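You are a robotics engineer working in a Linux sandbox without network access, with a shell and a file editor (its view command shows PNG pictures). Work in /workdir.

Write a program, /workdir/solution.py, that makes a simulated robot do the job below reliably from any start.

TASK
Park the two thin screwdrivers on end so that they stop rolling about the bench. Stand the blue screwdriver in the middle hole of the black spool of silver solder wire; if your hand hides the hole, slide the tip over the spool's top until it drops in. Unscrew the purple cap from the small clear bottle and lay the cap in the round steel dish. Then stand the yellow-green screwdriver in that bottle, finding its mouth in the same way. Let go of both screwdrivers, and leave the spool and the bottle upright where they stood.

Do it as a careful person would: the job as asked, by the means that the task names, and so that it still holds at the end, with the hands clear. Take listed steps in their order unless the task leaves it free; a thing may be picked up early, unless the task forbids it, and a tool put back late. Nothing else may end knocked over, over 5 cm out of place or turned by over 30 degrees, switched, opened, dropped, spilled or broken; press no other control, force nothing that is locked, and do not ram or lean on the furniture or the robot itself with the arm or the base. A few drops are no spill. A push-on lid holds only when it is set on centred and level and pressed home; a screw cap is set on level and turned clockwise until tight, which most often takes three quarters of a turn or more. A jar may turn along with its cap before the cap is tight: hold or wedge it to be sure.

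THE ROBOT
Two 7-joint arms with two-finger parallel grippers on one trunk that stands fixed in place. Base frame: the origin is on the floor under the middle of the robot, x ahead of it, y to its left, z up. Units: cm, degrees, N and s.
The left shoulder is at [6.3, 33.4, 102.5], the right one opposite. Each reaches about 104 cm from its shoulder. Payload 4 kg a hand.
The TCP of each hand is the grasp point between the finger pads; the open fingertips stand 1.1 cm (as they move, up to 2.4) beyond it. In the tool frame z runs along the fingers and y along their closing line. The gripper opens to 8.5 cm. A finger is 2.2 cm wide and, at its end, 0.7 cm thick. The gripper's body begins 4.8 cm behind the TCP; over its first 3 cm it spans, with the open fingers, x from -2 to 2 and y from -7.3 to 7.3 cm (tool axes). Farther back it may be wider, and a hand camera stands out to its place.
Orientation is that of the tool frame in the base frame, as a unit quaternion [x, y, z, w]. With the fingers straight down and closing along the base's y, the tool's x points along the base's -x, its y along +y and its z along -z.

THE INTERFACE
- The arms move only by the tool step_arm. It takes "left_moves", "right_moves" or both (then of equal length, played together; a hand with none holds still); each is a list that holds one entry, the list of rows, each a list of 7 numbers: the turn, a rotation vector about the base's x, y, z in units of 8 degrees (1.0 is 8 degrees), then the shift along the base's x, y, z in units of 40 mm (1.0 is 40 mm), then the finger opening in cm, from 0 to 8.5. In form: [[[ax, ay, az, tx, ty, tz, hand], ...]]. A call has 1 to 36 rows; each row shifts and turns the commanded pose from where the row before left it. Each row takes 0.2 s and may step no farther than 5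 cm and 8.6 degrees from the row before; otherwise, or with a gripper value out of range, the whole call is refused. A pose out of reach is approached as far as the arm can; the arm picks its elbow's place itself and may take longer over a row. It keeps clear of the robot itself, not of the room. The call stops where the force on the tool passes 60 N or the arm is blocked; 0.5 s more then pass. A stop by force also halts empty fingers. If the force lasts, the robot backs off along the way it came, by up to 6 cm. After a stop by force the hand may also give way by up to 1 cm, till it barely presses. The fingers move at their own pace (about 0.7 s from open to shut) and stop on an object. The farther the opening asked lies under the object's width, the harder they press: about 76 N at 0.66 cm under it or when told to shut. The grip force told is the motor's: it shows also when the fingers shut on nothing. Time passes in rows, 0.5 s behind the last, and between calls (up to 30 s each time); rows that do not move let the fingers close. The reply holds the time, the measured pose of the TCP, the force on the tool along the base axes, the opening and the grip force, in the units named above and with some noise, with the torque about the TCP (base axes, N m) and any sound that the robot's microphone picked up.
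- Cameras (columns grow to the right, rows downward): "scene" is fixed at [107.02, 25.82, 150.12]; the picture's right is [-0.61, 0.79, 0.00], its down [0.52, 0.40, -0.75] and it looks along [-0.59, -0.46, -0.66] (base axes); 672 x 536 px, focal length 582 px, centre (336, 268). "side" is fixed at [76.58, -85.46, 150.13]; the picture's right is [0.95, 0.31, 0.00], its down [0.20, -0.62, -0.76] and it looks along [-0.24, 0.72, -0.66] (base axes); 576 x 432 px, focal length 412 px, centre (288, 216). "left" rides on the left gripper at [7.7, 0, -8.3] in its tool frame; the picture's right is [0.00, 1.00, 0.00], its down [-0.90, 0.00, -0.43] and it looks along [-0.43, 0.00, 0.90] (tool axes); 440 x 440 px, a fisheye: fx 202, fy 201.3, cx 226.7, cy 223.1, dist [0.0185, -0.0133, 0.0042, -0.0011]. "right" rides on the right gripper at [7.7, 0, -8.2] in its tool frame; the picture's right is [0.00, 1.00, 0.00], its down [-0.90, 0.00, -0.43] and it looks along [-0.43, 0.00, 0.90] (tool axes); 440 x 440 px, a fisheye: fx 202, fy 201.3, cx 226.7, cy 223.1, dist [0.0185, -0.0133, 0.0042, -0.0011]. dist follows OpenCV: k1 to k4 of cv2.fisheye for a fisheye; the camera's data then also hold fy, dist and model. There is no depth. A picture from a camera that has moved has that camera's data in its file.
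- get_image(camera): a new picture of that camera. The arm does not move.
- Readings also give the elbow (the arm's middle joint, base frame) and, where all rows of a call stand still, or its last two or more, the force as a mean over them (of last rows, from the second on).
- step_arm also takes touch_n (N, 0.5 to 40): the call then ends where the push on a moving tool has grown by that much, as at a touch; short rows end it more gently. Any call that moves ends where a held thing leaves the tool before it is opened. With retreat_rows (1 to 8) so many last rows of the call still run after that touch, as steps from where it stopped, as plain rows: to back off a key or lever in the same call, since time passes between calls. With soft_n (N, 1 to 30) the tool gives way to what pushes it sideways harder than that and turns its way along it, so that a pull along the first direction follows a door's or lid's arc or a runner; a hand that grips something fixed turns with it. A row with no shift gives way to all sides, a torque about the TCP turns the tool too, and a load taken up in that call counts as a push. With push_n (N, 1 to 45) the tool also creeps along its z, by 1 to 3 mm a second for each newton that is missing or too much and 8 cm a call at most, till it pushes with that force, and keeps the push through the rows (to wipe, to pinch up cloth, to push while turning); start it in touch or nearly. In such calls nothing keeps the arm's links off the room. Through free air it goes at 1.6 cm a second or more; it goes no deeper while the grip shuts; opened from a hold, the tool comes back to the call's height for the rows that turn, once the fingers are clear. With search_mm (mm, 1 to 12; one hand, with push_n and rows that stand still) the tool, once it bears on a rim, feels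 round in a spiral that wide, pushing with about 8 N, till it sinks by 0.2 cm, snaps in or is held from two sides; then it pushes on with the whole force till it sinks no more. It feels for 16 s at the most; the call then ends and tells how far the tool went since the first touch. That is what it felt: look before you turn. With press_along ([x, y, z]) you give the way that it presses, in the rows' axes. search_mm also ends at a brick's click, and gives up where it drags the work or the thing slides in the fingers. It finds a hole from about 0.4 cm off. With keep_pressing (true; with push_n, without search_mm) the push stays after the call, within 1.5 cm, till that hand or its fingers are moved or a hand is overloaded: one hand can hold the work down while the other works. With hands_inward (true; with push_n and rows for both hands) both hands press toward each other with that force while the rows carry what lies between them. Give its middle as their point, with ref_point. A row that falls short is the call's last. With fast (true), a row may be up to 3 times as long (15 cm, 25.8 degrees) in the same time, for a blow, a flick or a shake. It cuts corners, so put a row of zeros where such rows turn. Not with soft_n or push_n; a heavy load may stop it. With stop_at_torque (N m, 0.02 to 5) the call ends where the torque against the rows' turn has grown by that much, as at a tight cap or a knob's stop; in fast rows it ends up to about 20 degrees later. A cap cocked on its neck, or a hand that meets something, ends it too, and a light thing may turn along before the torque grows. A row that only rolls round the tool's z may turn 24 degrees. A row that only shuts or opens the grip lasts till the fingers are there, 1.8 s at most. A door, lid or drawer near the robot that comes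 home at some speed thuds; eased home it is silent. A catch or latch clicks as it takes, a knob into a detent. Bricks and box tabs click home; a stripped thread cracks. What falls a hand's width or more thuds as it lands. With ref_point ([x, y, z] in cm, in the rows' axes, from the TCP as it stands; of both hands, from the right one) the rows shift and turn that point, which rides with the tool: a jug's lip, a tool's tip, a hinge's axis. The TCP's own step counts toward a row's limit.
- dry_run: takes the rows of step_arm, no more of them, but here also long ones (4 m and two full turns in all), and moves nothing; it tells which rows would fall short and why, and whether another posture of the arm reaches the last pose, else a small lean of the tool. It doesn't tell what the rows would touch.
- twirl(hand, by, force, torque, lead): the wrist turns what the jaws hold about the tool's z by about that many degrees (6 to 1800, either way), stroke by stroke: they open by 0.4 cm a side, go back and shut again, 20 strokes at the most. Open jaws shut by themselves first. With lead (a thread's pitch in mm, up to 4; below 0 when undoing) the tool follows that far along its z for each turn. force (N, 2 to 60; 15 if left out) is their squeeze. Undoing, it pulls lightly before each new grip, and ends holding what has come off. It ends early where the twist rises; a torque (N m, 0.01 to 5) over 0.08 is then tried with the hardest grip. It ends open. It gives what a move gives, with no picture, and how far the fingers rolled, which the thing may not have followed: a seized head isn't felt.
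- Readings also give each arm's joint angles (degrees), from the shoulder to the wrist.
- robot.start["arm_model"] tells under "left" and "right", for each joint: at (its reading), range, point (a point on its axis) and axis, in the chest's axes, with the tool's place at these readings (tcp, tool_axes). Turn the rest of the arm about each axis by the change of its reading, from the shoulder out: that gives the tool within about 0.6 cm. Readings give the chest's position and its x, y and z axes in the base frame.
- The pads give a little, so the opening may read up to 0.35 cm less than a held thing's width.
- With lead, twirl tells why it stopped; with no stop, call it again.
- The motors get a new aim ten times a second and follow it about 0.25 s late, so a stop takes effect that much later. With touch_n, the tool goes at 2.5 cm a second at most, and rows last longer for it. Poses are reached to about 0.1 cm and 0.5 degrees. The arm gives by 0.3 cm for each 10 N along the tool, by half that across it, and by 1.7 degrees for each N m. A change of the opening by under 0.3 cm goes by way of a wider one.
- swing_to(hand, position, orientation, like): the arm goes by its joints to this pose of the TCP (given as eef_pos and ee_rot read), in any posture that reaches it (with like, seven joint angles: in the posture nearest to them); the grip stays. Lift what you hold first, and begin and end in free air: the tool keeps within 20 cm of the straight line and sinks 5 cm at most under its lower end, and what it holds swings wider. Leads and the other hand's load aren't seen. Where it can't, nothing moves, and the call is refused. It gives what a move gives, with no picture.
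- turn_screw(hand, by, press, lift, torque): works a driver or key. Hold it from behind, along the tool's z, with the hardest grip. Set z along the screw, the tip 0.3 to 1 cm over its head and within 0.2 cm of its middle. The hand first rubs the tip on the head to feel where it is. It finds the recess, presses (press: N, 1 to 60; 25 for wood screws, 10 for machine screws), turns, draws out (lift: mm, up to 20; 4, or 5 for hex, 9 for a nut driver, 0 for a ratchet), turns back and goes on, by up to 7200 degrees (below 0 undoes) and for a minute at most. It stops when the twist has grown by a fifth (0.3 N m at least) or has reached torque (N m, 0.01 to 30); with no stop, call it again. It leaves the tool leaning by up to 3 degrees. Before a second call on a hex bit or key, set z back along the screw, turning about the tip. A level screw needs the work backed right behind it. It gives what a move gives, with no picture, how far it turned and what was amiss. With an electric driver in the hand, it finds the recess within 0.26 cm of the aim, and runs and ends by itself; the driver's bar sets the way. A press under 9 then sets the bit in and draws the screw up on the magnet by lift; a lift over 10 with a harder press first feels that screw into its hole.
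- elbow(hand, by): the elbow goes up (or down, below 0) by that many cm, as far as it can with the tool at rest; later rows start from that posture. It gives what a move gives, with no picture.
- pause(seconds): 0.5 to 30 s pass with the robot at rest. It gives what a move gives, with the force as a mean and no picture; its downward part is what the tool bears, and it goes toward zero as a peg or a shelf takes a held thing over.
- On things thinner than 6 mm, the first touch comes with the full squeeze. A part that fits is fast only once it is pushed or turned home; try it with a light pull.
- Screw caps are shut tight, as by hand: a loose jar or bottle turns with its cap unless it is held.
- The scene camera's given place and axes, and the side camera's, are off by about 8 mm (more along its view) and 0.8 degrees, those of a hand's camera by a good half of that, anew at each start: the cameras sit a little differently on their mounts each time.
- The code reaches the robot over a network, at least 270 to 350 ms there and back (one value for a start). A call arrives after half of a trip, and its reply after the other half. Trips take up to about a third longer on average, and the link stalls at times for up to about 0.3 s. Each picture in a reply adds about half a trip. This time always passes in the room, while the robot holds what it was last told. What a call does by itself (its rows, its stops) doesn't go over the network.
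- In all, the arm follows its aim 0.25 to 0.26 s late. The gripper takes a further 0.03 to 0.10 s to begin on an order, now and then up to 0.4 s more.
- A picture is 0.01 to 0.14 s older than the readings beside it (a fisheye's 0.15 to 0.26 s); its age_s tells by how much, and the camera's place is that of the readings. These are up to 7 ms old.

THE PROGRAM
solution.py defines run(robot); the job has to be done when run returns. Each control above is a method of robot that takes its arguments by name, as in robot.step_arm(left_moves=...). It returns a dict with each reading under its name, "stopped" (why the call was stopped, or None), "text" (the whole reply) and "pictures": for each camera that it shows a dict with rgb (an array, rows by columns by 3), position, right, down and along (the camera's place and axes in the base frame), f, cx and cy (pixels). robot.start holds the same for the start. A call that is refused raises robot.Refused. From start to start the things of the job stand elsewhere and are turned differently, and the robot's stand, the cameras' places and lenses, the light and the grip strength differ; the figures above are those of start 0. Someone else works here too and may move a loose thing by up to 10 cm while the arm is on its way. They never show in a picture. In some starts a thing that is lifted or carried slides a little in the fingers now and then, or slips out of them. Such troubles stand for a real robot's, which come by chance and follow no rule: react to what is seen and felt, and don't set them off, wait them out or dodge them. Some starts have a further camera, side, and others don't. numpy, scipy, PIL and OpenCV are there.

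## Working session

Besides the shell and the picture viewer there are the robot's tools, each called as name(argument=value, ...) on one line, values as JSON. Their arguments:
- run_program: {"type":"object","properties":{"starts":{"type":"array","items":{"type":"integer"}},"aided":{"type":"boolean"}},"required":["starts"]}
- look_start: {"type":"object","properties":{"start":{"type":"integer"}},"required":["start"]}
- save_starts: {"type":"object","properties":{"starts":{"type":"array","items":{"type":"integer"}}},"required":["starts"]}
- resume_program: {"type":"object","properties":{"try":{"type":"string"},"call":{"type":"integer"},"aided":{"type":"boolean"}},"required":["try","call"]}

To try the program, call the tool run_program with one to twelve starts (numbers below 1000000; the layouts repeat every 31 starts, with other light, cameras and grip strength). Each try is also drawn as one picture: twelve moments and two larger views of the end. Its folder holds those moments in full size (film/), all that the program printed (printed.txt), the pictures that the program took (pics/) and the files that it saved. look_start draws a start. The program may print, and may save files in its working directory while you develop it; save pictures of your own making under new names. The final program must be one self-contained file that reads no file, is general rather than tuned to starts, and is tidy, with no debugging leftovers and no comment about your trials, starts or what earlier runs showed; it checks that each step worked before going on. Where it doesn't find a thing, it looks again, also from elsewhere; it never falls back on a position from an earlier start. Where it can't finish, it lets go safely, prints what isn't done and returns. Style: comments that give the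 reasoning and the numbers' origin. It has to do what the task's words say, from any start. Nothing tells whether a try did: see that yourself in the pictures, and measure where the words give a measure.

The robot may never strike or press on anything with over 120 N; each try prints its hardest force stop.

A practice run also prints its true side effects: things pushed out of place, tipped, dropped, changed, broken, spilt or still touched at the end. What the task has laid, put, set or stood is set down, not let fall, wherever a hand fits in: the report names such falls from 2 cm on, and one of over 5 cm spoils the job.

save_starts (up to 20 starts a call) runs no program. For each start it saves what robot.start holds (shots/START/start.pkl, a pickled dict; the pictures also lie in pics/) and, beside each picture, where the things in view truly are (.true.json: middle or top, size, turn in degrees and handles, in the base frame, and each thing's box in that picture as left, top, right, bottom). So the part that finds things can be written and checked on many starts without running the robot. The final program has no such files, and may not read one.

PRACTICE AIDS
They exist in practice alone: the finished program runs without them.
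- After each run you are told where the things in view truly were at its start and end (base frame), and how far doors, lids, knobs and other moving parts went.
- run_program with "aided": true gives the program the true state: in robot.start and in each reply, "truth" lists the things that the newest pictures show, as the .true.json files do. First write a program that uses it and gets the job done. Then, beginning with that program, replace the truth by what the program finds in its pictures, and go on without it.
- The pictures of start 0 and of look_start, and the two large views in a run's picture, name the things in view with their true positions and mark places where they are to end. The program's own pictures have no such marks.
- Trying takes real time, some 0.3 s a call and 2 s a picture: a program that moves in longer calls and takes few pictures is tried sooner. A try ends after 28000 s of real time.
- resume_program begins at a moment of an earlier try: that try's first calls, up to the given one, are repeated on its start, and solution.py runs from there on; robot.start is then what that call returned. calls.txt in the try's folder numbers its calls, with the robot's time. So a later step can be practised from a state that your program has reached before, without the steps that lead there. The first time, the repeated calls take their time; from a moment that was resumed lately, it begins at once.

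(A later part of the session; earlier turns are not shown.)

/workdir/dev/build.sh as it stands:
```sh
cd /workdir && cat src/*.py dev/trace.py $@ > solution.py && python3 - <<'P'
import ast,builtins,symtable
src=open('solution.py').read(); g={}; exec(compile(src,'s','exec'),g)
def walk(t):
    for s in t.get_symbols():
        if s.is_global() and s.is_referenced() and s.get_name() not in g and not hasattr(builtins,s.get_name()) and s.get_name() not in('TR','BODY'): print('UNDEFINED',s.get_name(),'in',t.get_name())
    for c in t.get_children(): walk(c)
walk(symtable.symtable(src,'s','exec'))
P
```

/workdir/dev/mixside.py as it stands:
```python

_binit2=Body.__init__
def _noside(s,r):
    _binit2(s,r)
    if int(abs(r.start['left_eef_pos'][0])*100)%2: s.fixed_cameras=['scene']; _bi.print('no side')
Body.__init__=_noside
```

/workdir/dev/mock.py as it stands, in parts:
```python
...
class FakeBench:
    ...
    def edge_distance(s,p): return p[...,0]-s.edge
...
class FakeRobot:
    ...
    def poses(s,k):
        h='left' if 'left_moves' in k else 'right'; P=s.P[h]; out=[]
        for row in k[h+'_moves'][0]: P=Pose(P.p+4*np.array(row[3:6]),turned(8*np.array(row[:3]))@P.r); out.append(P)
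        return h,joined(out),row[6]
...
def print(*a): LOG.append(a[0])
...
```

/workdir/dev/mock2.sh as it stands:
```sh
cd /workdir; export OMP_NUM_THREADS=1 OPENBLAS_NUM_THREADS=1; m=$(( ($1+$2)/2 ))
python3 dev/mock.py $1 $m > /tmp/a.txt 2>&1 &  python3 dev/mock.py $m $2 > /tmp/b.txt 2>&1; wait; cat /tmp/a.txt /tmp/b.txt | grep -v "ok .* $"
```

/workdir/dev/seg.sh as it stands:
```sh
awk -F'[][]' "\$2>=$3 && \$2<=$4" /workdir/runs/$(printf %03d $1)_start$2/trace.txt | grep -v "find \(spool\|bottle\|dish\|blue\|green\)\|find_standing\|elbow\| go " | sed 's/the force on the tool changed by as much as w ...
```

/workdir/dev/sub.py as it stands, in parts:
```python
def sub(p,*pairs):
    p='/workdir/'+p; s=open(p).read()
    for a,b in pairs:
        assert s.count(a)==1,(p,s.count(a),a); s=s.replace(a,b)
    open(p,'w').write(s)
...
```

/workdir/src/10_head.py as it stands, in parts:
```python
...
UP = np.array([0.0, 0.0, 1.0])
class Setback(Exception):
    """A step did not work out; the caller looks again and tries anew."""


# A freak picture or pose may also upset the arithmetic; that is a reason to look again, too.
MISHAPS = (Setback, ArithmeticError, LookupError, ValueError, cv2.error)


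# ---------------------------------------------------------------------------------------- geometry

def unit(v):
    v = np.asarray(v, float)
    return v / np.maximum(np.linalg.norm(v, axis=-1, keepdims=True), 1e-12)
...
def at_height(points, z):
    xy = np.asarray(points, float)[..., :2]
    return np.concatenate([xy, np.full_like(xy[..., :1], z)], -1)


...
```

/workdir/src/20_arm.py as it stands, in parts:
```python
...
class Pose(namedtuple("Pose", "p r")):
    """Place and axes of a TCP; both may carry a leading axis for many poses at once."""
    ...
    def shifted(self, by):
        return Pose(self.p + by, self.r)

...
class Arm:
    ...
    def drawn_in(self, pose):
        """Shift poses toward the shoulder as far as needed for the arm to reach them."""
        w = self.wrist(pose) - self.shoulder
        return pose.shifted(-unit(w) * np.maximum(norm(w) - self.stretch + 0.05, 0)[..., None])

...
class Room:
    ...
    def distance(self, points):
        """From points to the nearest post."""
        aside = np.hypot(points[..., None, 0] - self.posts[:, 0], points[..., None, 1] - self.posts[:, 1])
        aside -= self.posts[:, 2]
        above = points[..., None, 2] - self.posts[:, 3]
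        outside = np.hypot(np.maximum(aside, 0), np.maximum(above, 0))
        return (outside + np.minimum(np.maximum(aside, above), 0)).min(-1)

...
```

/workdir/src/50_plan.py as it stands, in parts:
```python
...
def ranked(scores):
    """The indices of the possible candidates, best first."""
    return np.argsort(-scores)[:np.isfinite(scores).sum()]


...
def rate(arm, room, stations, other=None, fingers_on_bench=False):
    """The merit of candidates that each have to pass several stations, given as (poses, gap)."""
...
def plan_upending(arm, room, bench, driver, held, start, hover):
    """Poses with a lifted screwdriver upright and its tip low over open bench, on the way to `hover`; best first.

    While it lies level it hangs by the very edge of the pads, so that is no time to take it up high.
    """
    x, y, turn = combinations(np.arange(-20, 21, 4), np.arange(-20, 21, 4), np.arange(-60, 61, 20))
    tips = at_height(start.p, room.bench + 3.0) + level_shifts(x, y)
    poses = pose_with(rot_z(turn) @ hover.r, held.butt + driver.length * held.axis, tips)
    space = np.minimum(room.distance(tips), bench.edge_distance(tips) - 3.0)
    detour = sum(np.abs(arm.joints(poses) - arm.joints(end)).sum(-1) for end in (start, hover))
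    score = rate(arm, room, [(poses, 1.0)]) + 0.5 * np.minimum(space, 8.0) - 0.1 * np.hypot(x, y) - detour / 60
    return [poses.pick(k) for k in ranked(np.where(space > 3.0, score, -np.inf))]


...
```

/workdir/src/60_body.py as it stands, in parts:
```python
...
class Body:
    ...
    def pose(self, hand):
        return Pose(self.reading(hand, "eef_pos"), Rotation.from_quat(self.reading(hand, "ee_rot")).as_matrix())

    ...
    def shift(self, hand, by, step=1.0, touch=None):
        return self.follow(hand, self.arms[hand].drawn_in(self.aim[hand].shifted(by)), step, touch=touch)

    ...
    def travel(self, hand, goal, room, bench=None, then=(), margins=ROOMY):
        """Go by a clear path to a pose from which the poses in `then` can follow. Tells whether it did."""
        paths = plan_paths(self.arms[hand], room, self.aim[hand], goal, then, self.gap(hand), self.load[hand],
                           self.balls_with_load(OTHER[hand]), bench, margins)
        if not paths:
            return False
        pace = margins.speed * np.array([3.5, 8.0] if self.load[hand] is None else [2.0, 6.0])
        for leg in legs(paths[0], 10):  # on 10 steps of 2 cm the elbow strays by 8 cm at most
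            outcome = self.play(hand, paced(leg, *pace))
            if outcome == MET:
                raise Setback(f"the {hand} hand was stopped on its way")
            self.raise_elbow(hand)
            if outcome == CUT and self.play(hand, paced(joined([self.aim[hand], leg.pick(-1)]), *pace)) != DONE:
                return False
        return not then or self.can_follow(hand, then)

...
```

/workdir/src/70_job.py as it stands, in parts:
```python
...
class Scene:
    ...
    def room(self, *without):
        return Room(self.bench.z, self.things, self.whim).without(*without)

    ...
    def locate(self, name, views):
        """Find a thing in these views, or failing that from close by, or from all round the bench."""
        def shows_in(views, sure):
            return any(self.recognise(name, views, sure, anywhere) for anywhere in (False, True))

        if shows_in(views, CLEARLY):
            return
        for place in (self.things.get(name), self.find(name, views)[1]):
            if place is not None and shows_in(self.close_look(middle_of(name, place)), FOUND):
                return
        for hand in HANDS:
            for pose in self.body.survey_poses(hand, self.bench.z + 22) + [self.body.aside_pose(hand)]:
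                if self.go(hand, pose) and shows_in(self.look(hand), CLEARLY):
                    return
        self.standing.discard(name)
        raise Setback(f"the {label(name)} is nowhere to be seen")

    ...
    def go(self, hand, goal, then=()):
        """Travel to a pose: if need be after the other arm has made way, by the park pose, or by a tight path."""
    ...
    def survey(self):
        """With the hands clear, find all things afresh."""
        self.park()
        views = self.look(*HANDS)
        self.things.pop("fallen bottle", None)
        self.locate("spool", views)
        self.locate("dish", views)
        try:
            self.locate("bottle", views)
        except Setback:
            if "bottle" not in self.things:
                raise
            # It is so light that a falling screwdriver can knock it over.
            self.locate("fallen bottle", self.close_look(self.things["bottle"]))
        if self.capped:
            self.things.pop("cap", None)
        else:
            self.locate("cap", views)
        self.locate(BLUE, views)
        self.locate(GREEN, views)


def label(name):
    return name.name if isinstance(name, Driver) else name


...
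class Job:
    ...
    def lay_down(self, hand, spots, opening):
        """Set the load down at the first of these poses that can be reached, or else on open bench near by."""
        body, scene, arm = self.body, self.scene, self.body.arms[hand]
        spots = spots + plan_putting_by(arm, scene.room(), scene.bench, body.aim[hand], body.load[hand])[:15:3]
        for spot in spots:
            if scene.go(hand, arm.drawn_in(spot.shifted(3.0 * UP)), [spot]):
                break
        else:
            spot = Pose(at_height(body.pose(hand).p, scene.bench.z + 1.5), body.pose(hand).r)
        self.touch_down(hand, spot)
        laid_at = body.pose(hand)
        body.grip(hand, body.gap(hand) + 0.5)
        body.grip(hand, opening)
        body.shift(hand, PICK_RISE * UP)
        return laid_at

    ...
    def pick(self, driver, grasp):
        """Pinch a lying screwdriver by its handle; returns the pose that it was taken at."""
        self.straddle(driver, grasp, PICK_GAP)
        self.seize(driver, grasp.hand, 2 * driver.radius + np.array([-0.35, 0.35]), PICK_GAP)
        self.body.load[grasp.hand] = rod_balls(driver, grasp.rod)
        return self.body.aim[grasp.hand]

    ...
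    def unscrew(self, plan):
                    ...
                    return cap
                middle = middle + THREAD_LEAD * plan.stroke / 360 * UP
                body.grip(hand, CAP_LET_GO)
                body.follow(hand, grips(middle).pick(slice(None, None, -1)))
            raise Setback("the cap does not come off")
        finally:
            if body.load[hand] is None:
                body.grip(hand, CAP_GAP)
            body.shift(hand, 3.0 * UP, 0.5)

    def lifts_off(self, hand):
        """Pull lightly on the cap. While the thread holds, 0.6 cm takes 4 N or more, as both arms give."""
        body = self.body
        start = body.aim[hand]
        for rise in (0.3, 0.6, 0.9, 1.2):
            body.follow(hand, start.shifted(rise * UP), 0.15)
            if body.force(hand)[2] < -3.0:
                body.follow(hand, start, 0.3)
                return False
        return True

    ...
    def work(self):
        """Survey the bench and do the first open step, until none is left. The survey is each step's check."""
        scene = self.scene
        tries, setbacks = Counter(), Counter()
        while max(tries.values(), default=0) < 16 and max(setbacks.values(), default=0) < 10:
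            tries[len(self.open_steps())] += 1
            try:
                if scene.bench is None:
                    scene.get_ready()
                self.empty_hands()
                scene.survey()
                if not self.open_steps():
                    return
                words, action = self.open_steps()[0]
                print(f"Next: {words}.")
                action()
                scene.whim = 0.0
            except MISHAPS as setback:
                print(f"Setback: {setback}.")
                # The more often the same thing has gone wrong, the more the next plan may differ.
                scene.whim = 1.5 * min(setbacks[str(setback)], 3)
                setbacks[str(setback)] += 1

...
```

```bash
cd /workdir && f=runs/026_start156/trace.txt; grep -n "PRINT" $f | head -24 | cut -c1-100; n=$(grep -n "PRINT Setback" $f | head -1 | cut -d: -f1); sed -n "$((n-42)),$((n+22))p" $f | grep -v "find \|pics" | sed 's/the force on the tool changed by as much as was asked/TOUCH/; s/step_ //' | cut -c1-260
```

```text
42:[51] PRINT Next: stand the blue screwdriver in the spool.
126:[113] PRINT Next: unscrew the cap.
237:[210] PRINT Setback: the left hand did not get to its pose.
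242:[213] PRINT Setback: the right hand was stopped on its way.
246:[215] PRINT Setback: the right hand was stopped on its way.
250:[217] PRINT Setback: the right hand was stopped on its way.
260:[225] PRINT Setback: the right hand was stopped on its way.
264:[227] PRINT Setback: the right hand was stopped on its way.
268:[229] PRINT Setback: the right hand was stopped on its way.
272:[231] PRINT Setback: the right hand was stopped on its way.
294:[247] PRINT Setback: the right hand was stopped on its way.
428:[354] PRINT Next: stand the fallen bottle up again.
482:[396] PRINT Next: unscrew the cap.
593:[488] PRINT Next: stand the yellow-green screwdriver in the bottle.
633:[519] PRINT Setback: the right hand has lost what it held.
651:[529] PRINT Next: stand the yellow-green screwdriver in the bottle.
683:[553] PRINT Setback: the left hand has lost what it held.
698:[560] PRINT Next: stand the yellow-green screwdriver in the bottle.
731:[584] PRINT Setback: the left hand has lost what it held.
840:[654] PRINT Setback: the yellow-green screwdriver is nowhere to be seen.
951:[725] PRINT Setback: the yellow-green screwdriver is nowhere to be seen.
1066:[800] PRINT Setback: the yellow-green screwdriver is nowhere to be seen.
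1181:[875] PRINT Setback: the yellow-green screwdriver is nowhere to be seen.
1298:[952] PRINT Setback: the yellow-green screwdriver is nowhere to be seen.
[169]   r 3  t 275.9 [81.31, -25.72, 90.62] F [1.6, -3.2, -0.8] g 3.54 q [-2, 62, -4, 34, -13, 72, 54]  
[170]   r 1  t 277.2 [81.19, -25.58, 90.61] F [0.56, -0.85, -0.03] g 4.6 q [-2, 62, -4, 33, -13, 73, 53]  
[171]   r 7  t 280.5 [81.0, -25.26, 90.52] F [0.5, -0.6, 0.0] g 4.6 q [13, 55, 17, 50, -14, 57, 0]  
[172]   r 1  t 282.0 [81.02, -25.28, 90.55] F [-0.09, -0.13, 0.01] g 3.53 q [13, 55, 17, 50, -14, 57, 0]  
[173]   r 9  t 284.7 [81.25, -25.75, 90.63] F [3.2, -2.9, -0.2] g 3.53 q [-2, 61, -3, 34, -14, 72, 54]  
[174]   r 3  t 286.2 [81.27, -25.78, 90.78] F [1.8, -3.2, -1.7] g 3.53 q [-1, 61, -2, 34, -14, 72, 54]  
[175]   pause r   t 288.0 [81.26, -25.78, 90.77] F [2.18, -3.17, -1.12] g 3.53 q [-1, 61, -2, 34, -14, 72, 54]  
[176]   r 3  t 289.5 [81.25, -25.83, 90.97] F [1.6, -3.2, -1.7] g 3.53 q [-1, 61, -2, 34, -14, 72, 53]  
[177]   pause r   t 291.3 [81.25, -25.83, 90.96] F [2.65, -3.08, -2.55] g 3.53 q [-1, 61, -2, 34, -14, 72, 53]  
[178]   r 3  t 292.8 [81.28, -25.84, 91.12] F [1.3, -3.6, -3.5] g 3.53 q [-1, 61, -2, 33, -14, 72, 53]  
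[179]   pause r   t 294.6 [81.27, -25.84, 91.13] F [2.54, -3.2, -3.68] g 3.53 q [-1, 61, -2, 33, -14, 72, 53]  
[180]     TRUTH small clear bottle [81.8, -25.3, 84.2] -> [81.8, -25.2, 83.7] 5.0 0
[180]   r 4  t 296.2 [81.26, -25.77, 90.63] F [1.6, -3.6, -0.5] g 3.53 q [-2, 62, -3, 34, -14, 72, 54]  
[181]   r 1  t 297.6 [81.2, -25.59, 90.58] F [0.14, -0.49, -0.1] g 4.61 q [-1, 62, -3, 33, -14, 72, 53]  
[182]   r 7  t 299.9 [81.07, -25.21, 90.62] F [-0.8, -1.3, 0.2] g 4.61 q [12, 55, 16, 50, -13, 57, 0]  
[183]   r 1  t 301.4 [81.07, -25.24, 90.6] F [-0.05, -0.85, 0.0] g 3.52 q [12, 55, 16, 50, -12, 57, 0]  
[184]   r 9  t 304.0 [81.25, -25.72, 90.74] F [0.8, -3.2, 0.1] g 3.52 q [-2, 61, -4, 34, -12, 72, 53]  
[185]   r 3  t 305.5 [81.32, -25.77, 90.91] F [1.5, -3.1, -1.5] g 3.52 q [-2, 62, -4, 33, -12, 73, 53]  
[186]   pause r   t 307.3 [81.32, -25.77, 90.89] F [1.66, -3.39, -1.89] g 3.52 q [-2, 62, -4, 33, -12, 73, 53]  
[187]   r 3  t 308.8 [81.33, -25.79, 91.07] F [2.1, -3.5, -3.8] g 3.52 q [-2, 62, -4, 32, -12, 73, 53]  
[188]   pause r   t 310.6 [81.33, -25.79, 91.09] F [1.98, -3.6, -2.97] g 3.52 q [-2, 62, -4, 32, -12, 73, 53]  
[189]   r 3  t 312.1 [81.3, -25.8, 91.23] F [2.4, -2.9, -4.7] g 3.52 q [-2, 62, -4, 32, -12, 73, 53]  
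[190]   pause r   t 313.9 [81.3, -25.8, 91.25] F [2.66, -4.14, -4.34] g 3.52 q [-2, 62, -4, 32, -12, 73, 53]  
[191]     TRUTH small clear bottle [81.8, -25.3, 84.3] -> [81.8, -25.2, 83.8] 5.0 0
[191]   r 4  t 315.6 [81.31, -25.72, 90.75] F [0.9, -3.9, -0.3] g 3.52 q [-2, 62, -4, 33, -12, 73, 53]  
[192]   r 1  t 316.9 [81.22, -25.52, 90.73] F [0.41, -1.12, -0.07] g 4.63 q [-2, 62, -4, 33, -12, 72, 53]  
[193]   r 7  t 319.1 [81.03, -25.21, 90.73] F [-0.1, 0.7, -0.1] g 4.63 q [13, 54, 16, 50, -14, 57, 0]  
[194]   r 1  t 320.5 [81.04, -25.27, 90.79] F [-0.21, -0.61, 1.02] g 3.51 q [13, 55, 16, 49, -14, 58, 0]  
[195]   r 9  t 323.2 [81.25, -25.78, 90.9] F [1.8, -3.2, 1.6] g 3.51 q [-2, 62, -3, 33, -13, 73, 54]  
[196]   r 3  t 324.6 [81.32, -25.76, 91.1] F [1.8, -3.9, 0.6] g 3.51 q [-2, 62, -3, 32, -13, 73, 53]  
[197]   pause r   t 326.5 [81.32, -25.76, 91.12] F [1.89, -3.7, 0.55] g 3.51 q [-2, 62, -3, 32, -13, 73, 53]  
[198]   r 3  t 327.9 [81.27, -25.82, 91.27] F [3.2, -4.5, -1.5] g 3.51 q [-2, 62, -3, 32, -13, 73, 53]  
[199]   pause r   t 329.8 [81.27, -25.82, 91.29] F [2.52, -3.66, -0.71] g 3.51 q [-2, 62, -3, 32, -13, 73, 53]  
[200]   r 3  t 331.2 [81.31, -25.8, 91.42] F [2.1, -4.2, -1.9] g 3.51 q [-2, 62, -3, 32, -13, 73, 53]  
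[201]   pause r   t 333.1 [81.31, -25.8, 91.44] F [2.87, -4.3, -2.01] g 3.51 q [-2, 62, -3, 32, -13, 74, 53]  
[202]   r 3  t 334.5 [81.3, -25.84, 91.57] F [3.2, -3.8, -3.0] g 3.51 q [-2, 62, -3, 32, -13, 74, 53]  
[203]   pause r   t 336.4 [81.3, -25.85, 91.58] F [3.37, -4.26, -2.95] g 3.51 q [-2, 62, -3, 32, -13, 74, 53]  
[204]   r 1  t 337.4 [81.3, -25.85, 91.58] F [3.02, -4.46, -2.81] g 3.51 q [-2, 62, -3, 32, -13, 74, 53]  
[205]   r 7  t 339.7 [81.35, -26.01, 92.65] F [3.4, -4.3, -11.7] g 3.51 q [-1, 62, -2, 28, -13, 77, 52] BIGF 13 
[207]   l 1  t 343.2 [80.41, -25.28, 86.41] F [-0.66, 2.19, 2.66] g 5.37 q [54, 87, 15, 34, 104, 42, -133]  
[208]   l 1  t 344.6 [80.49, -25.23, 86.34] F [-0.01, 0.11, -0.13] g 7.5 q [54, 87, 15, 34, 104, 42, -133]  
[209]   l 7  t 347.1 [73.81, -23.48, 83.62] F [-0.8, 0.4, 0.5] g 7.5 q [61, 82, 18, 55, 112, 48, -150]  
[210] PRINT Setback: the left hand did not get to its pose.
[210] >> lay_down 
[211]   r 6  t 350.6 [73.13, -33.59, 94.44] F [0.5, 0.4, 0.2] g 3.51 q [-11, 47, -6, 58, -14, 65, 63]  
[212]     TRUTH small clear bottle [73.5, -33.1, 87.3] -> [74.1, -33.1, 83.7] 5.0 5
[212]   r 5  t 352.6 [73.97, -33.5, 90.7] F [-0.4, -0.6, 3.2] g 3.6 q [-13, 49, -8, 62, -15, 57, 66]  stops so far: 1, the hardest at 67 N | stopped in row 5 (right hand): the force on the tool passed its limit at 67 N (the readings are from after the stop); t
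[213] PRINT Setback: the right hand was stopped on its way.
[213] >> lay_down 
[214]     TRUTH small clear bottle [74.1, -33.1, 83.7] -> [74.7, -32.9, 83.8] 7.0 11
[214]   r 3  t 355.6 [74.99, -32.88, 90.56] F [0.3, 0.2, 3.4] g 3.64 q [-14, 49, -10, 63, -16, 55, 67]  stops so far: 2, the hardest at 67 N | stopped in row 3 (right hand): the force on the tool passed its limit at 65 N (the readings are from after the stop);
[215] PRINT Setback: the right hand was stopped on its way.
[215] >> lay_down 
[216]     TRUTH small clear bottle [74.7, -32.8, 83.8] -> [75.7, -32.1, 83.8] 9.0 24
[216]   r 3  t 359.0 [76.5, -31.32, 90.12] F [-0.6, -0.8, 3.5] g 3.64 q [-14, 50, -13, 64, -17, 50, 69]  stops so far: 3, the hardest at 67 N | stopped in row 3 (right hand): the arm was blocked; the commanded pose is now the measured one
[217] PRINT Setback: the right hand was stopped on its way.
[217] >> lay_down 
[218]   l 5  t 362.7 [70.68, -12.34, 88.34] F [1.2, -0.4, -0.2] g 7.5 q [54, 66, 1, 57, 77, 59, -85]  stops so far: 3, the hardest at 67 N
[219]   l 5  t 364.7 [66.86, 1.76, 94.38] F [0.5, 1.6, 0.1] g 7.5 q [41, 58, -11, 48, 52, 83, -43]  stops so far: 3, the hardest at 67 N
[220]   l 5  t 366.8 [62.86, 15.93, 100.44] F [-0.8, -0.2, -0.7] g 7.5 q [16, 39, -22, 65, 35, 78, -30]  stops so far: 3, the hardest at 67 N
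[221]   elbow l   t 368.0 [62.87, 15.9, 100.45] F [0.4, -0.9, -1.0] g 7.5 q [16, 39, -22, 65, 35, 78, -30]  left hand out of reach, approached as far as the arm can: row 1 | stops so far: 3, the hardest at 67 N
[222]   l 5  t 369.9 [59.08, 30.04, 106.56] F [0.4, -0.1, 0.2] g 7.5 q [-27, 14, -34, 97, 8, 41, 1]  stops so far: 3, the hardest at 67 N
[223]   elbow l   t 371.1 [59.12, 29.96, 106.51] F [0.7, -0.5, -0.5] g 7.5 q [-27, 14, -34, 97, 8, 41, 1]  left hand out of reach, approached as far as the arm can: row 1 | stops so far: 3, the hardest at 67 N
[224]     TRUTH small clear bottle [75.7, -32.1, 83.8] -> [74.7, -31.9, 83.8] 8.0 23
[224]   r 4  t 373.3 [74.55, -30.65, 89.95] F [-0.8, 0.6, 3.2] g 3.56 q [-18, 46, -18, 77, -19, 36, 75]  stops so far: 4, the hardest at 67 N | stopped in row 4 (right hand): the arm was blocked; the commanded pose is now the measured one
```

View /workdir/runs/026_start156/film.png

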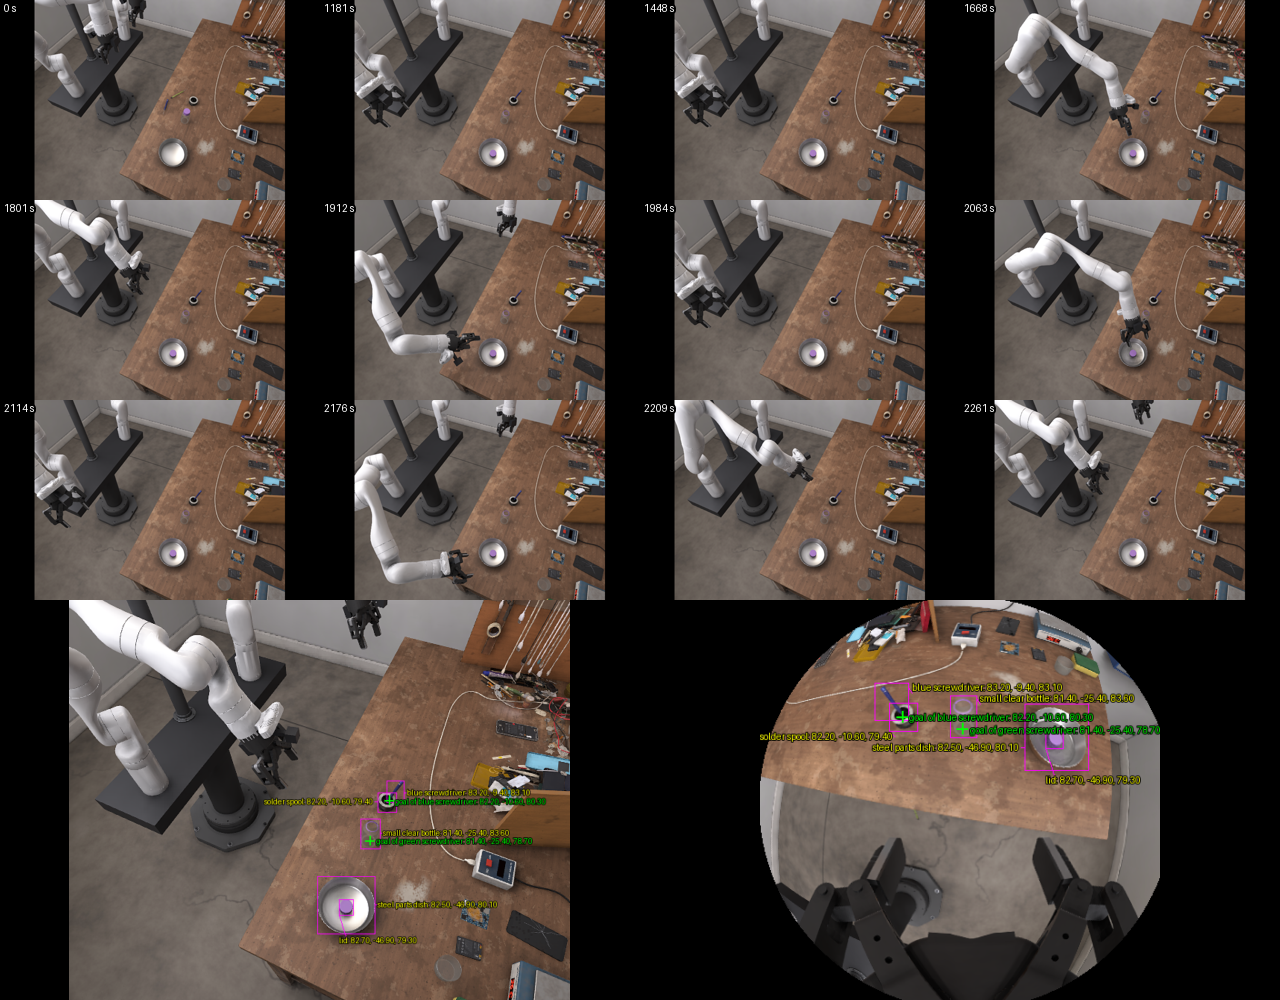

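```bash
cd /workdir && for r in "512 520" "546 553" "560 561" "576 584"; do sh dev/seg.sh 26 156 $r | sed 's/stops so far: 4, the hardest at 67 N//' | grep -v pics | cut -c1-200; echo; done; grep "plan_direct" runs/026_start156/trace.txt | tail -3 | cut -c1-200
```

```text
[512]   r 5  t 816.1 [68.75, -12.68, 83.56] F [-0.3, 0.3, 0.2] g 0.8  stops so far: 8, the hardest at 67 N
[512] >> insert 
[512] >> upend 
[513]   r 7  t 818.5 [69.49, -13.47, 88.49] F [0.3, 0.6, -0.2] g 0.8  stops so far: 8, the hardest at 67 N
[515]   r 7  t 822.1 [70.31, -14.24, 92.22] F [0.7, 0.6, -0.9] g 0.8  stops so far: 8, the hardest at 67 N
[517]   r 7  t 826.4 [71.07, -15.08, 93.2] F [0.4, -0.1, -0.3] g 0.8  stops so far: 8, the hardest at 67 N
[518] >> take_stance 
[519]   r 6  t 830.2 [71.86, -16.0, 103.19] F [0.2, 0.0, 0.0] g 0.03  heard: thud | stops so far: 8, the hardest at 67 N
[519] PRINT Setback: the right hand has lost what it held.
[519] >> survey 
[520]     TRUTH green screwdriver [72.8, -12.5, 80.2] -> [74.1, -12.6, 78.4] -179.0 135
[520]   r 5  t 831.2 [71.81, -16.19, 103.36] F [0.5, -1.4, 1.9] g 0.03  stops so far: 8, the hardest at 67 N | stopped in row 1 (right hand): the held thing left the tool; the commanded pose

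[546]   l 18 2.5 t 868.1 [74.38, -6.4, 80.52] F [-0.4, 0.2, 1.1] g 3.15  stops so far: 8, the hardest at 67 N | stopped in row 15 (left hand): TOUCH
[548]   l 2  t 870.7 [74.38, -6.4, 80.61] F [0.5, 0.3, -0.2] g 3.15  stops so far: 8, the hardest at 67 N
[549]   l 1  t 872.0 [74.39, -6.4, 80.62] F [-0.07, 0.18, 0.02] g 1.39  stops so far: 8, the hardest at 67 N
[550]   l 1  t 873.6 [74.39, -6.4, 80.62] F [0.1, 0.04, 0.17] g 0.76  stops so far: 8, the hardest at 67 N
[551]   l 5  t 875.5 [74.39, -6.41, 83.65] F [0.2, 0.6, -0.4] g 0.76  stops so far: 8, the hardest at 67 N
[551] >> insert 
[551] >> upend 
[552]     TRUTH green screwdriver [74.2, -12.6, 81.4] -> [73.2, -7.8, 78.4] 167.0 135
[552]   l 6  t 878.1 [72.79, -0.21, 89.14] F [0.4, 0.7, 0.0] g 0.0  stops so far: 8, the hardest at 67 N | stopped in row 6 (left hand): the held thing left the tool; the commanded pose is n
[553] PRINT Setback: the left hand has lost what it held.
[553] >> survey 

[560]    find cap near (0.85 [ 82.67 -46.75  78.04] False)
[560] PRINT Next: stand the yellow-green screwdriver in the bottle.
[560]    plan_direct (6.88 left P[74.21 -2.15 80.87]z[ 0.05 -0.36 -0.93] ([-2.26 -0.    1.79] [0.94 0.   0.34])) 0.0s
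[560] >> pick 
[561]   l 1  t 892.3 [59.32, 29.9, 106.55] F [-0.02, -0.04, -0.05] g 3.23  stops so far: 8, the hardest at 67 N

[576]   l 9 4.0 t 910.6 [74.25, -2.3, 81.46] F [0.2, 0.0, -0.3] g 3.23  stops so far: 8, the hardest at 67 N
[577]   l 18 2.5 t 914.3 [74.25, -2.31, 80.83] F [0.0, 0.4, 1.0] g 3.23  stops so far: 8, the hardest at 67 N | stopped in row 14 (left hand): TOUCH
[579]   l 2  t 916.9 [74.28, -2.32, 80.96] F [0.2, 0.4, 0.0] g 3.23  stops so far: 8, the hardest at 67 N
[580]   l 1  t 918.2 [74.28, -2.32, 80.97] F [-0.15, 0.01, 0.18] g 1.46  stops so far: 8, the hardest at 67 N
[581]   l 1  t 919.6 [74.28, -2.32, 80.98] F [0.01, -0.45, -0.32] g 0.74  stops so far: 8, the hardest at 67 N
[582]   l 5  t 921.5 [74.3, -2.36, 83.95] F [-0.6, 0.1, -0.8] g 0.74  stops so far: 8, the hardest at 67 N
[582] >> insert 
[582] >> upend 
[583]     TRUTH green screwdriver [73.3, -7.9, 81.4] -> [58.3, -1.1, 65.0] -148.0 118
[583]   l 8  t 923.9 [66.2, 4.59, 88.04] F [-0.4, -0.5, 0.8] g 0.02  stops so far: 8, the hardest at 67 N | stopped in row 8 (left hand): the held thing left the tool; the commanded pose is 
[584]     TRUTH green screwdriver [58.3, -1.1, 65.0] -> [59.4, 4.7, 0.4] 123.0 45
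[584] PRINT Setback: the left hand has lost what it held.
[584] >> survey 

[488]    plan_direct (11.01 right P[ 68.67 -12.61  80.67]z[ 0.09  0.15 -0.98] ([ 1.66 -0.    1.97] [-0.98 -0.    0.17])) 0.1s
[529]    plan_direct (8.47 left P[74.02 -6.11 80.66]z[ 0.01 -0.64 -0.77] ([ 2.   -0.    1.22] [-0.77 -0.    0.64])) 0.1s
[560]    plan_direct (6.88 left P[74.21 -2.15 80.87]z[ 0.05 -0.36 -0.93] ([-2.26 -0.    1.79] [0.94 0.   0.34])) 0.0s
```

```bash
cd /workdir && python3 - <<'P'
exec(open('/workdir/dev/sub.py').read())
sub('src/70_job.py',
('''        """Pull lightly on the cap. While the thread holds, 0.6 cm takes 4 N or more, as both arms give."""
        body = self.body
        start = body.aim[hand]
        for rise in (0.3, 0.6, 0.9, 1.2):''','''        """Pull lightly on the cap. While the thread holds, both arms give: by 1 cm for 3 N when stretched out."""
        body = self.body
        start = body.aim[hand]
        for rise in (0.3, 0.6, 0.9, 1.3, 1.8, 2.4):'''),
('''            body.shift(hand, 3.0 * UP, 0.5)

    def lifts_off''','''            body.shift(hand, (above.p[2] - body.aim[hand].p[2]) * UP, 0.5)

    def lifts_off'''),
('''        for spot in spots:
            if scene.go(hand, arm.drawn_in(spot.shifted(3.0 * UP)), [spot]):
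                break
        else:
            spot = Pose(at_height(body.pose(hand).p, scene.bench.z + 1.5), body.pose(hand).r)
''','''        try:
            spot = next(spot for spot in spots if scene.go(hand, arm.drawn_in(spot.shifted(3.0 * UP)), [spot]))
        except (StopIteration, Bump):  # then the safest is to feel straight down
            spot = Pose(at_height(body.pose(hand).p, scene.bench.z + 1.5), body.pose(hand).r)
'''),
('''raise Setback(f"the {label(name)} is nowhere to be seen")''','''raise Missing(f"the {label(name)} is nowhere to be seen")'''),
('''        except Setback:
            if "bottle" not in self.things:''','''        except Missing:
            if "bottle" not in self.things:'''),
('''                setbacks[str(setback)] += 1''','''                setbacks[str(setback)] += 3 if isinstance(setback, Missing) else 1'''))
sub('src/60_body.py',('raise Setback(f"the {hand} hand was stopped on its way")','raise Bump(f"the {hand} hand was stopped on its way")'))
sub('src/10_head.py',('''tries anew."""

''','''tries anew."""


class Bump(Setback):
    """A hand met something where its way was thought to be clear."""


class Missing(Setback):
    """A thing was looked for from all sides in vain."""

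'''))
sub('src/50_plan.py',('''    space = np.minimum(room.distance(tips), bench.edge_distance(tips) - 3.0)
''','''    space, inset = room.distance(tips), bench.edge_distance(tips)
'''),
('''    score = rate(arm, room, [(poses, 1.0)]) + 0.5 * np.minimum(space, 8.0) - 0.1 * np.hypot(x, y) - detour / 60
    return [poses.pick(k) for k in ranked(np.where(space > 3.0, score, -np.inf))]''',
'''    score = rate(arm, room, [(poses, 1.0)]) + 0.4 * np.minimum(space, 8.0) - 0.1 * np.hypot(x, y) - detour / 60
    score += 0.8 * np.minimum(inset, driver.length + 4.0)  # if it slips, it may topple its whole length and roll on
    return [poses.pick(k) for k in ranked(np.where((space > 3.0) & (inset > 6.0), score, -np.inf))]'''))
P
sed -n 70,140p dev/mock.py | cut -c1-260; grep -h -A3 "pause r\|pause l" runs/02[456]_*/trace.txt >/dev/null; python3 - <<'P'
import glob,re
# forces of the last (successful) lift test in each run, and steps taken by the failed ones
for f in sorted(glob.glob('/workdir/runs/02[3456]_*/trace.txt')):
    seq=[];cur=[]
    for l in open(f):
        m=re.search(r'pause [lr].* F \[([^\]]*)\]',l)
        if m: cur.append(float(m.group(1).split(',')[2]))
        elif cur and re.search(r'step_ [lr] 1 ',l): seq.append(cur); cur=[]
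    if seq: print(f[15:26],[len(c) for c in seq],seq[-1])
P
```

```text
        if len(bad): n=bad[0]; ex={'out of reach':1}
        if touch_n:
            low=path.points(list(itertools.product((-1.1,1.1),(-s.g[h]/2-.7,s.g[h]/2+.7),[fingertip_reach(s.g[h])])))[...,2].min(-1)-78
            if H and isinstance(H[0],Driver):
                e=path.points(H[1].butt+np.array([[0],[H[0].length]])*H[1].axis)[...,2]-78
                low=np.minimum(low,e.min(-1)-(HOLDER_FLOOR[H[0].holder] if abs(e[0,0]-e[0,1])>5 else H[0].radius))
            if H and H[0]=='cap': low=path.points([H[1]])[:,0,2]-79.3
            t=np.flatnonzero(low[:n]<0)
            if len(t): n=t[0]+1; stop='touch'; ex={}
        if n:
            run=path.pick(slice(0,n)); s.P[h]=path.pick(n-1)
            if H and isinstance(H[0],Driver): s.high[H[0].colour]=max(s.high[H[0].colour],round(float(((run.points([H[1].butt+5*H[1].axis])[:,0,2]-78)*(abs((run.r@H[1].axis)[:,2])<.9)).max())))
            if H and isinstance(H[0],Driver):
                c=run.points([H[1].butt+5*H[1].axis])[:,0]; s.out+=int((c[:,0]<BENCH.edge+2).sum()); s.rows+=n
            if H and H[0]=='cap' and s.capped: s.turn+=turn_between(P.r,s.P[h].r)[2]; s.capped=s.turn<280
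            B=ARMS[h].balls(run,s.g[h]); o=OTHER[h]
            for name in W:
                c=(Room(78,{name:W[name]}).distance(B[0])-B[1])[:,4:].min(); s.worst=min(s.worst,(round(float(c),1),label(name)))
            s.apart=min(s.apart,ball_gap(B,ARMS[o].balls(s.P[o],s.g[o])).min())
        return s.reply(stop,**ex)
def _ready(s):
    global BENCH; s.bench=BENCH=FakeBench(R.W)
MISHAPS=Setback
def _find(s,name,views,near=None):
    if name not in R.W: return 0,None,False
    return 1,R.W[name],R.capped if name=='bottle' else name in R.standing
Scene.get_ready=_ready; Scene.find=_find; Scene.look=lambda s,*h:[0,0]
Scene.is_credible=lambda s,n,sc,p,v:sc>.5
find_held=lambda d,v,p,pinch,axis:(1,Rod(pinch-d.grip_at*axis,axis))
_p=print
def print(*a): LOG.append(a[0])
def one(i):
    global R,LOG,CHANCE; LOG=[]; CHANCE=np.random.default_rng(0); R=FakeRobot(layout(i)); t=time.process_time(); run(R)
    ok=LOG[-1].startswith('Done'); C=Counter(l[9:] if l[0]=='S' else l for l in LOG[:-1] if not l.startswith('Next'))
    _p(i,'ok  ' if ok else 'FAIL','steps',sum(l.startswith('Next') for l in LOG),'calls',R.calls,'cpu %.0f'%(time.process_time()-t),R.worst,'%.1f'%R.apart,list(R.high.values()),'out',R.out,dict(C) or '',flush=True); return ok
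if __name__=='__main__':
    ids=range(int(sys.argv[1]),int(sys.argv[2])) if len(sys.argv)==3 else [int(x) for x in sys.argv[1].split(',')]
    _p('failed',[i for i in ids if not one(i)])
23_start101 [2, 2, 4] [-0.46, 0.06, -0.98, 0.05]
23_start102 [1, 2, 4] [-0.54, -0.56, -0.93, -0.15]
23_start103 [2, 2, 4] [0.09, -0.01, -0.13, -0.03]
23_start104 [3, 2, 4] [-0.94, -0.61, -0.94, -0.92]
23_start105 [2, 2, 4] [-0.93, -0.69, -0.75, -0.14]
23_start106 [3, 2, 3, 2, 3, 1, 3, 3, 4] [0.04, 0.03, -0.04, 0.01]
23_start107 [3, 3, 4] [-0.62, -0.78, -1.22, -1.04]
23_start109 [2, 1, 4] [-0.72, -1.06, -0.88, -1.12]
23_start110 [2, 2, 4] [-0.38, -0.81, -0.77, -0.11]
23_start111 [1, 1, 4] [-0.6, -0.58, -0.47, -0.12]
23_start112 [2, 2, 3, 3, 4] [-0.37, -0.88, -0.45, -0.83]
24_start108 [1, 1, 4] [-0.68, -0.45, -0.62, -0.3]
24_start124 [1, 2, 4] [-0.98, -0.51, -0.33, -0.08]
24_start125 [1, 1, 2, 1, 2, 4] [-0.32, -1.08, 0.21, -0.37]
24_start126 [1, 1, 4] [0.2, -0.11, -0.09, 0.01]
24_start127 [3, 2, 3, 4] [-0.4, -1.11, -1.16, -1.3]
24_start128 [1, 2, 1, 4] [-0.19, 0.05, -0.02, -0.05]
24_start130 [2, 1, 4] [-0.44, 0.21, 0.06, -0.11]
24_start131 [1, 1, 4] [-0.01, -0.16, -0.09, 0.04]
24_start132 [3, 4, 4] [-0.32, -0.7, -0.76, -0.84]
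24_start133 [2, 1, 4] [-0.26, -0.05, 0.07, -0.42]
24_start134 [1, 1, 4] [-0.37, -0.05, 0.04, 0.0]
25_start129 [2, 4, 2, 1, 2, 1, 4] [-0.21, 0.09, 0.02, -0.04]
25_start135 [3, 3, 4] [-0.65, -1.47, -1.36, -1.18]
25_start136 [3, 2, 4] [-0.62, -0.8, -1.31, -1.14]
25_start137 [1, 1, 2, 1, 1, 1, 1, 2, 4] [-0.15, -0.09, 0.02, 0.02]
26_start138 [2, 1, 4] [-0.59, -0.93, -1.07, 0.14]
26_start139 [1, 1, 4] [-0.02, -0.13, 0.0, -0.09]
26_start140 [1, 1, 4] [-0.82, -0.51, -1.0, -0.32]
26_start141 [1, 1, 4] [-0.56, -0.46, -0.68, -0.48]
26_start142 [1, 1, 4] [-0.94, -1.06, -0.87, 0.15]
26_start143 [2, 2, 2, 2, 4] [-0.39, -0.04, -0.58, -0.46]
26_start155 [1, 1, 4] [0.16, -0.04, 0.42, 0.12]
26_start156 [2, 2, 3, 3, 4, 2, 4] [0.01, 0.01, 0.15, 0.08]
26_start157 [3, 2, 4] [-0.76, -0.6, -0.82, -0.65]
26_start158 [3, 2, 2, 4] [-0.27, -0.56, -0.74, -0.74]
26_start159 [1, 2, 1, 4] [-0.59, 0.16, -0.3, 0.27]
26_start160 [2, 3, 3, 2, 2, 3, 4] [-0.22, -0.93, -0.39, -0.84]
```

```bash
cd /workdir && timeout 570 sh dev/mock2.sh 0 60; cat src/*.py > backup/v027.py && sh dev/build.sh dev/mixside.py
```

```text
failed []
failed []
```

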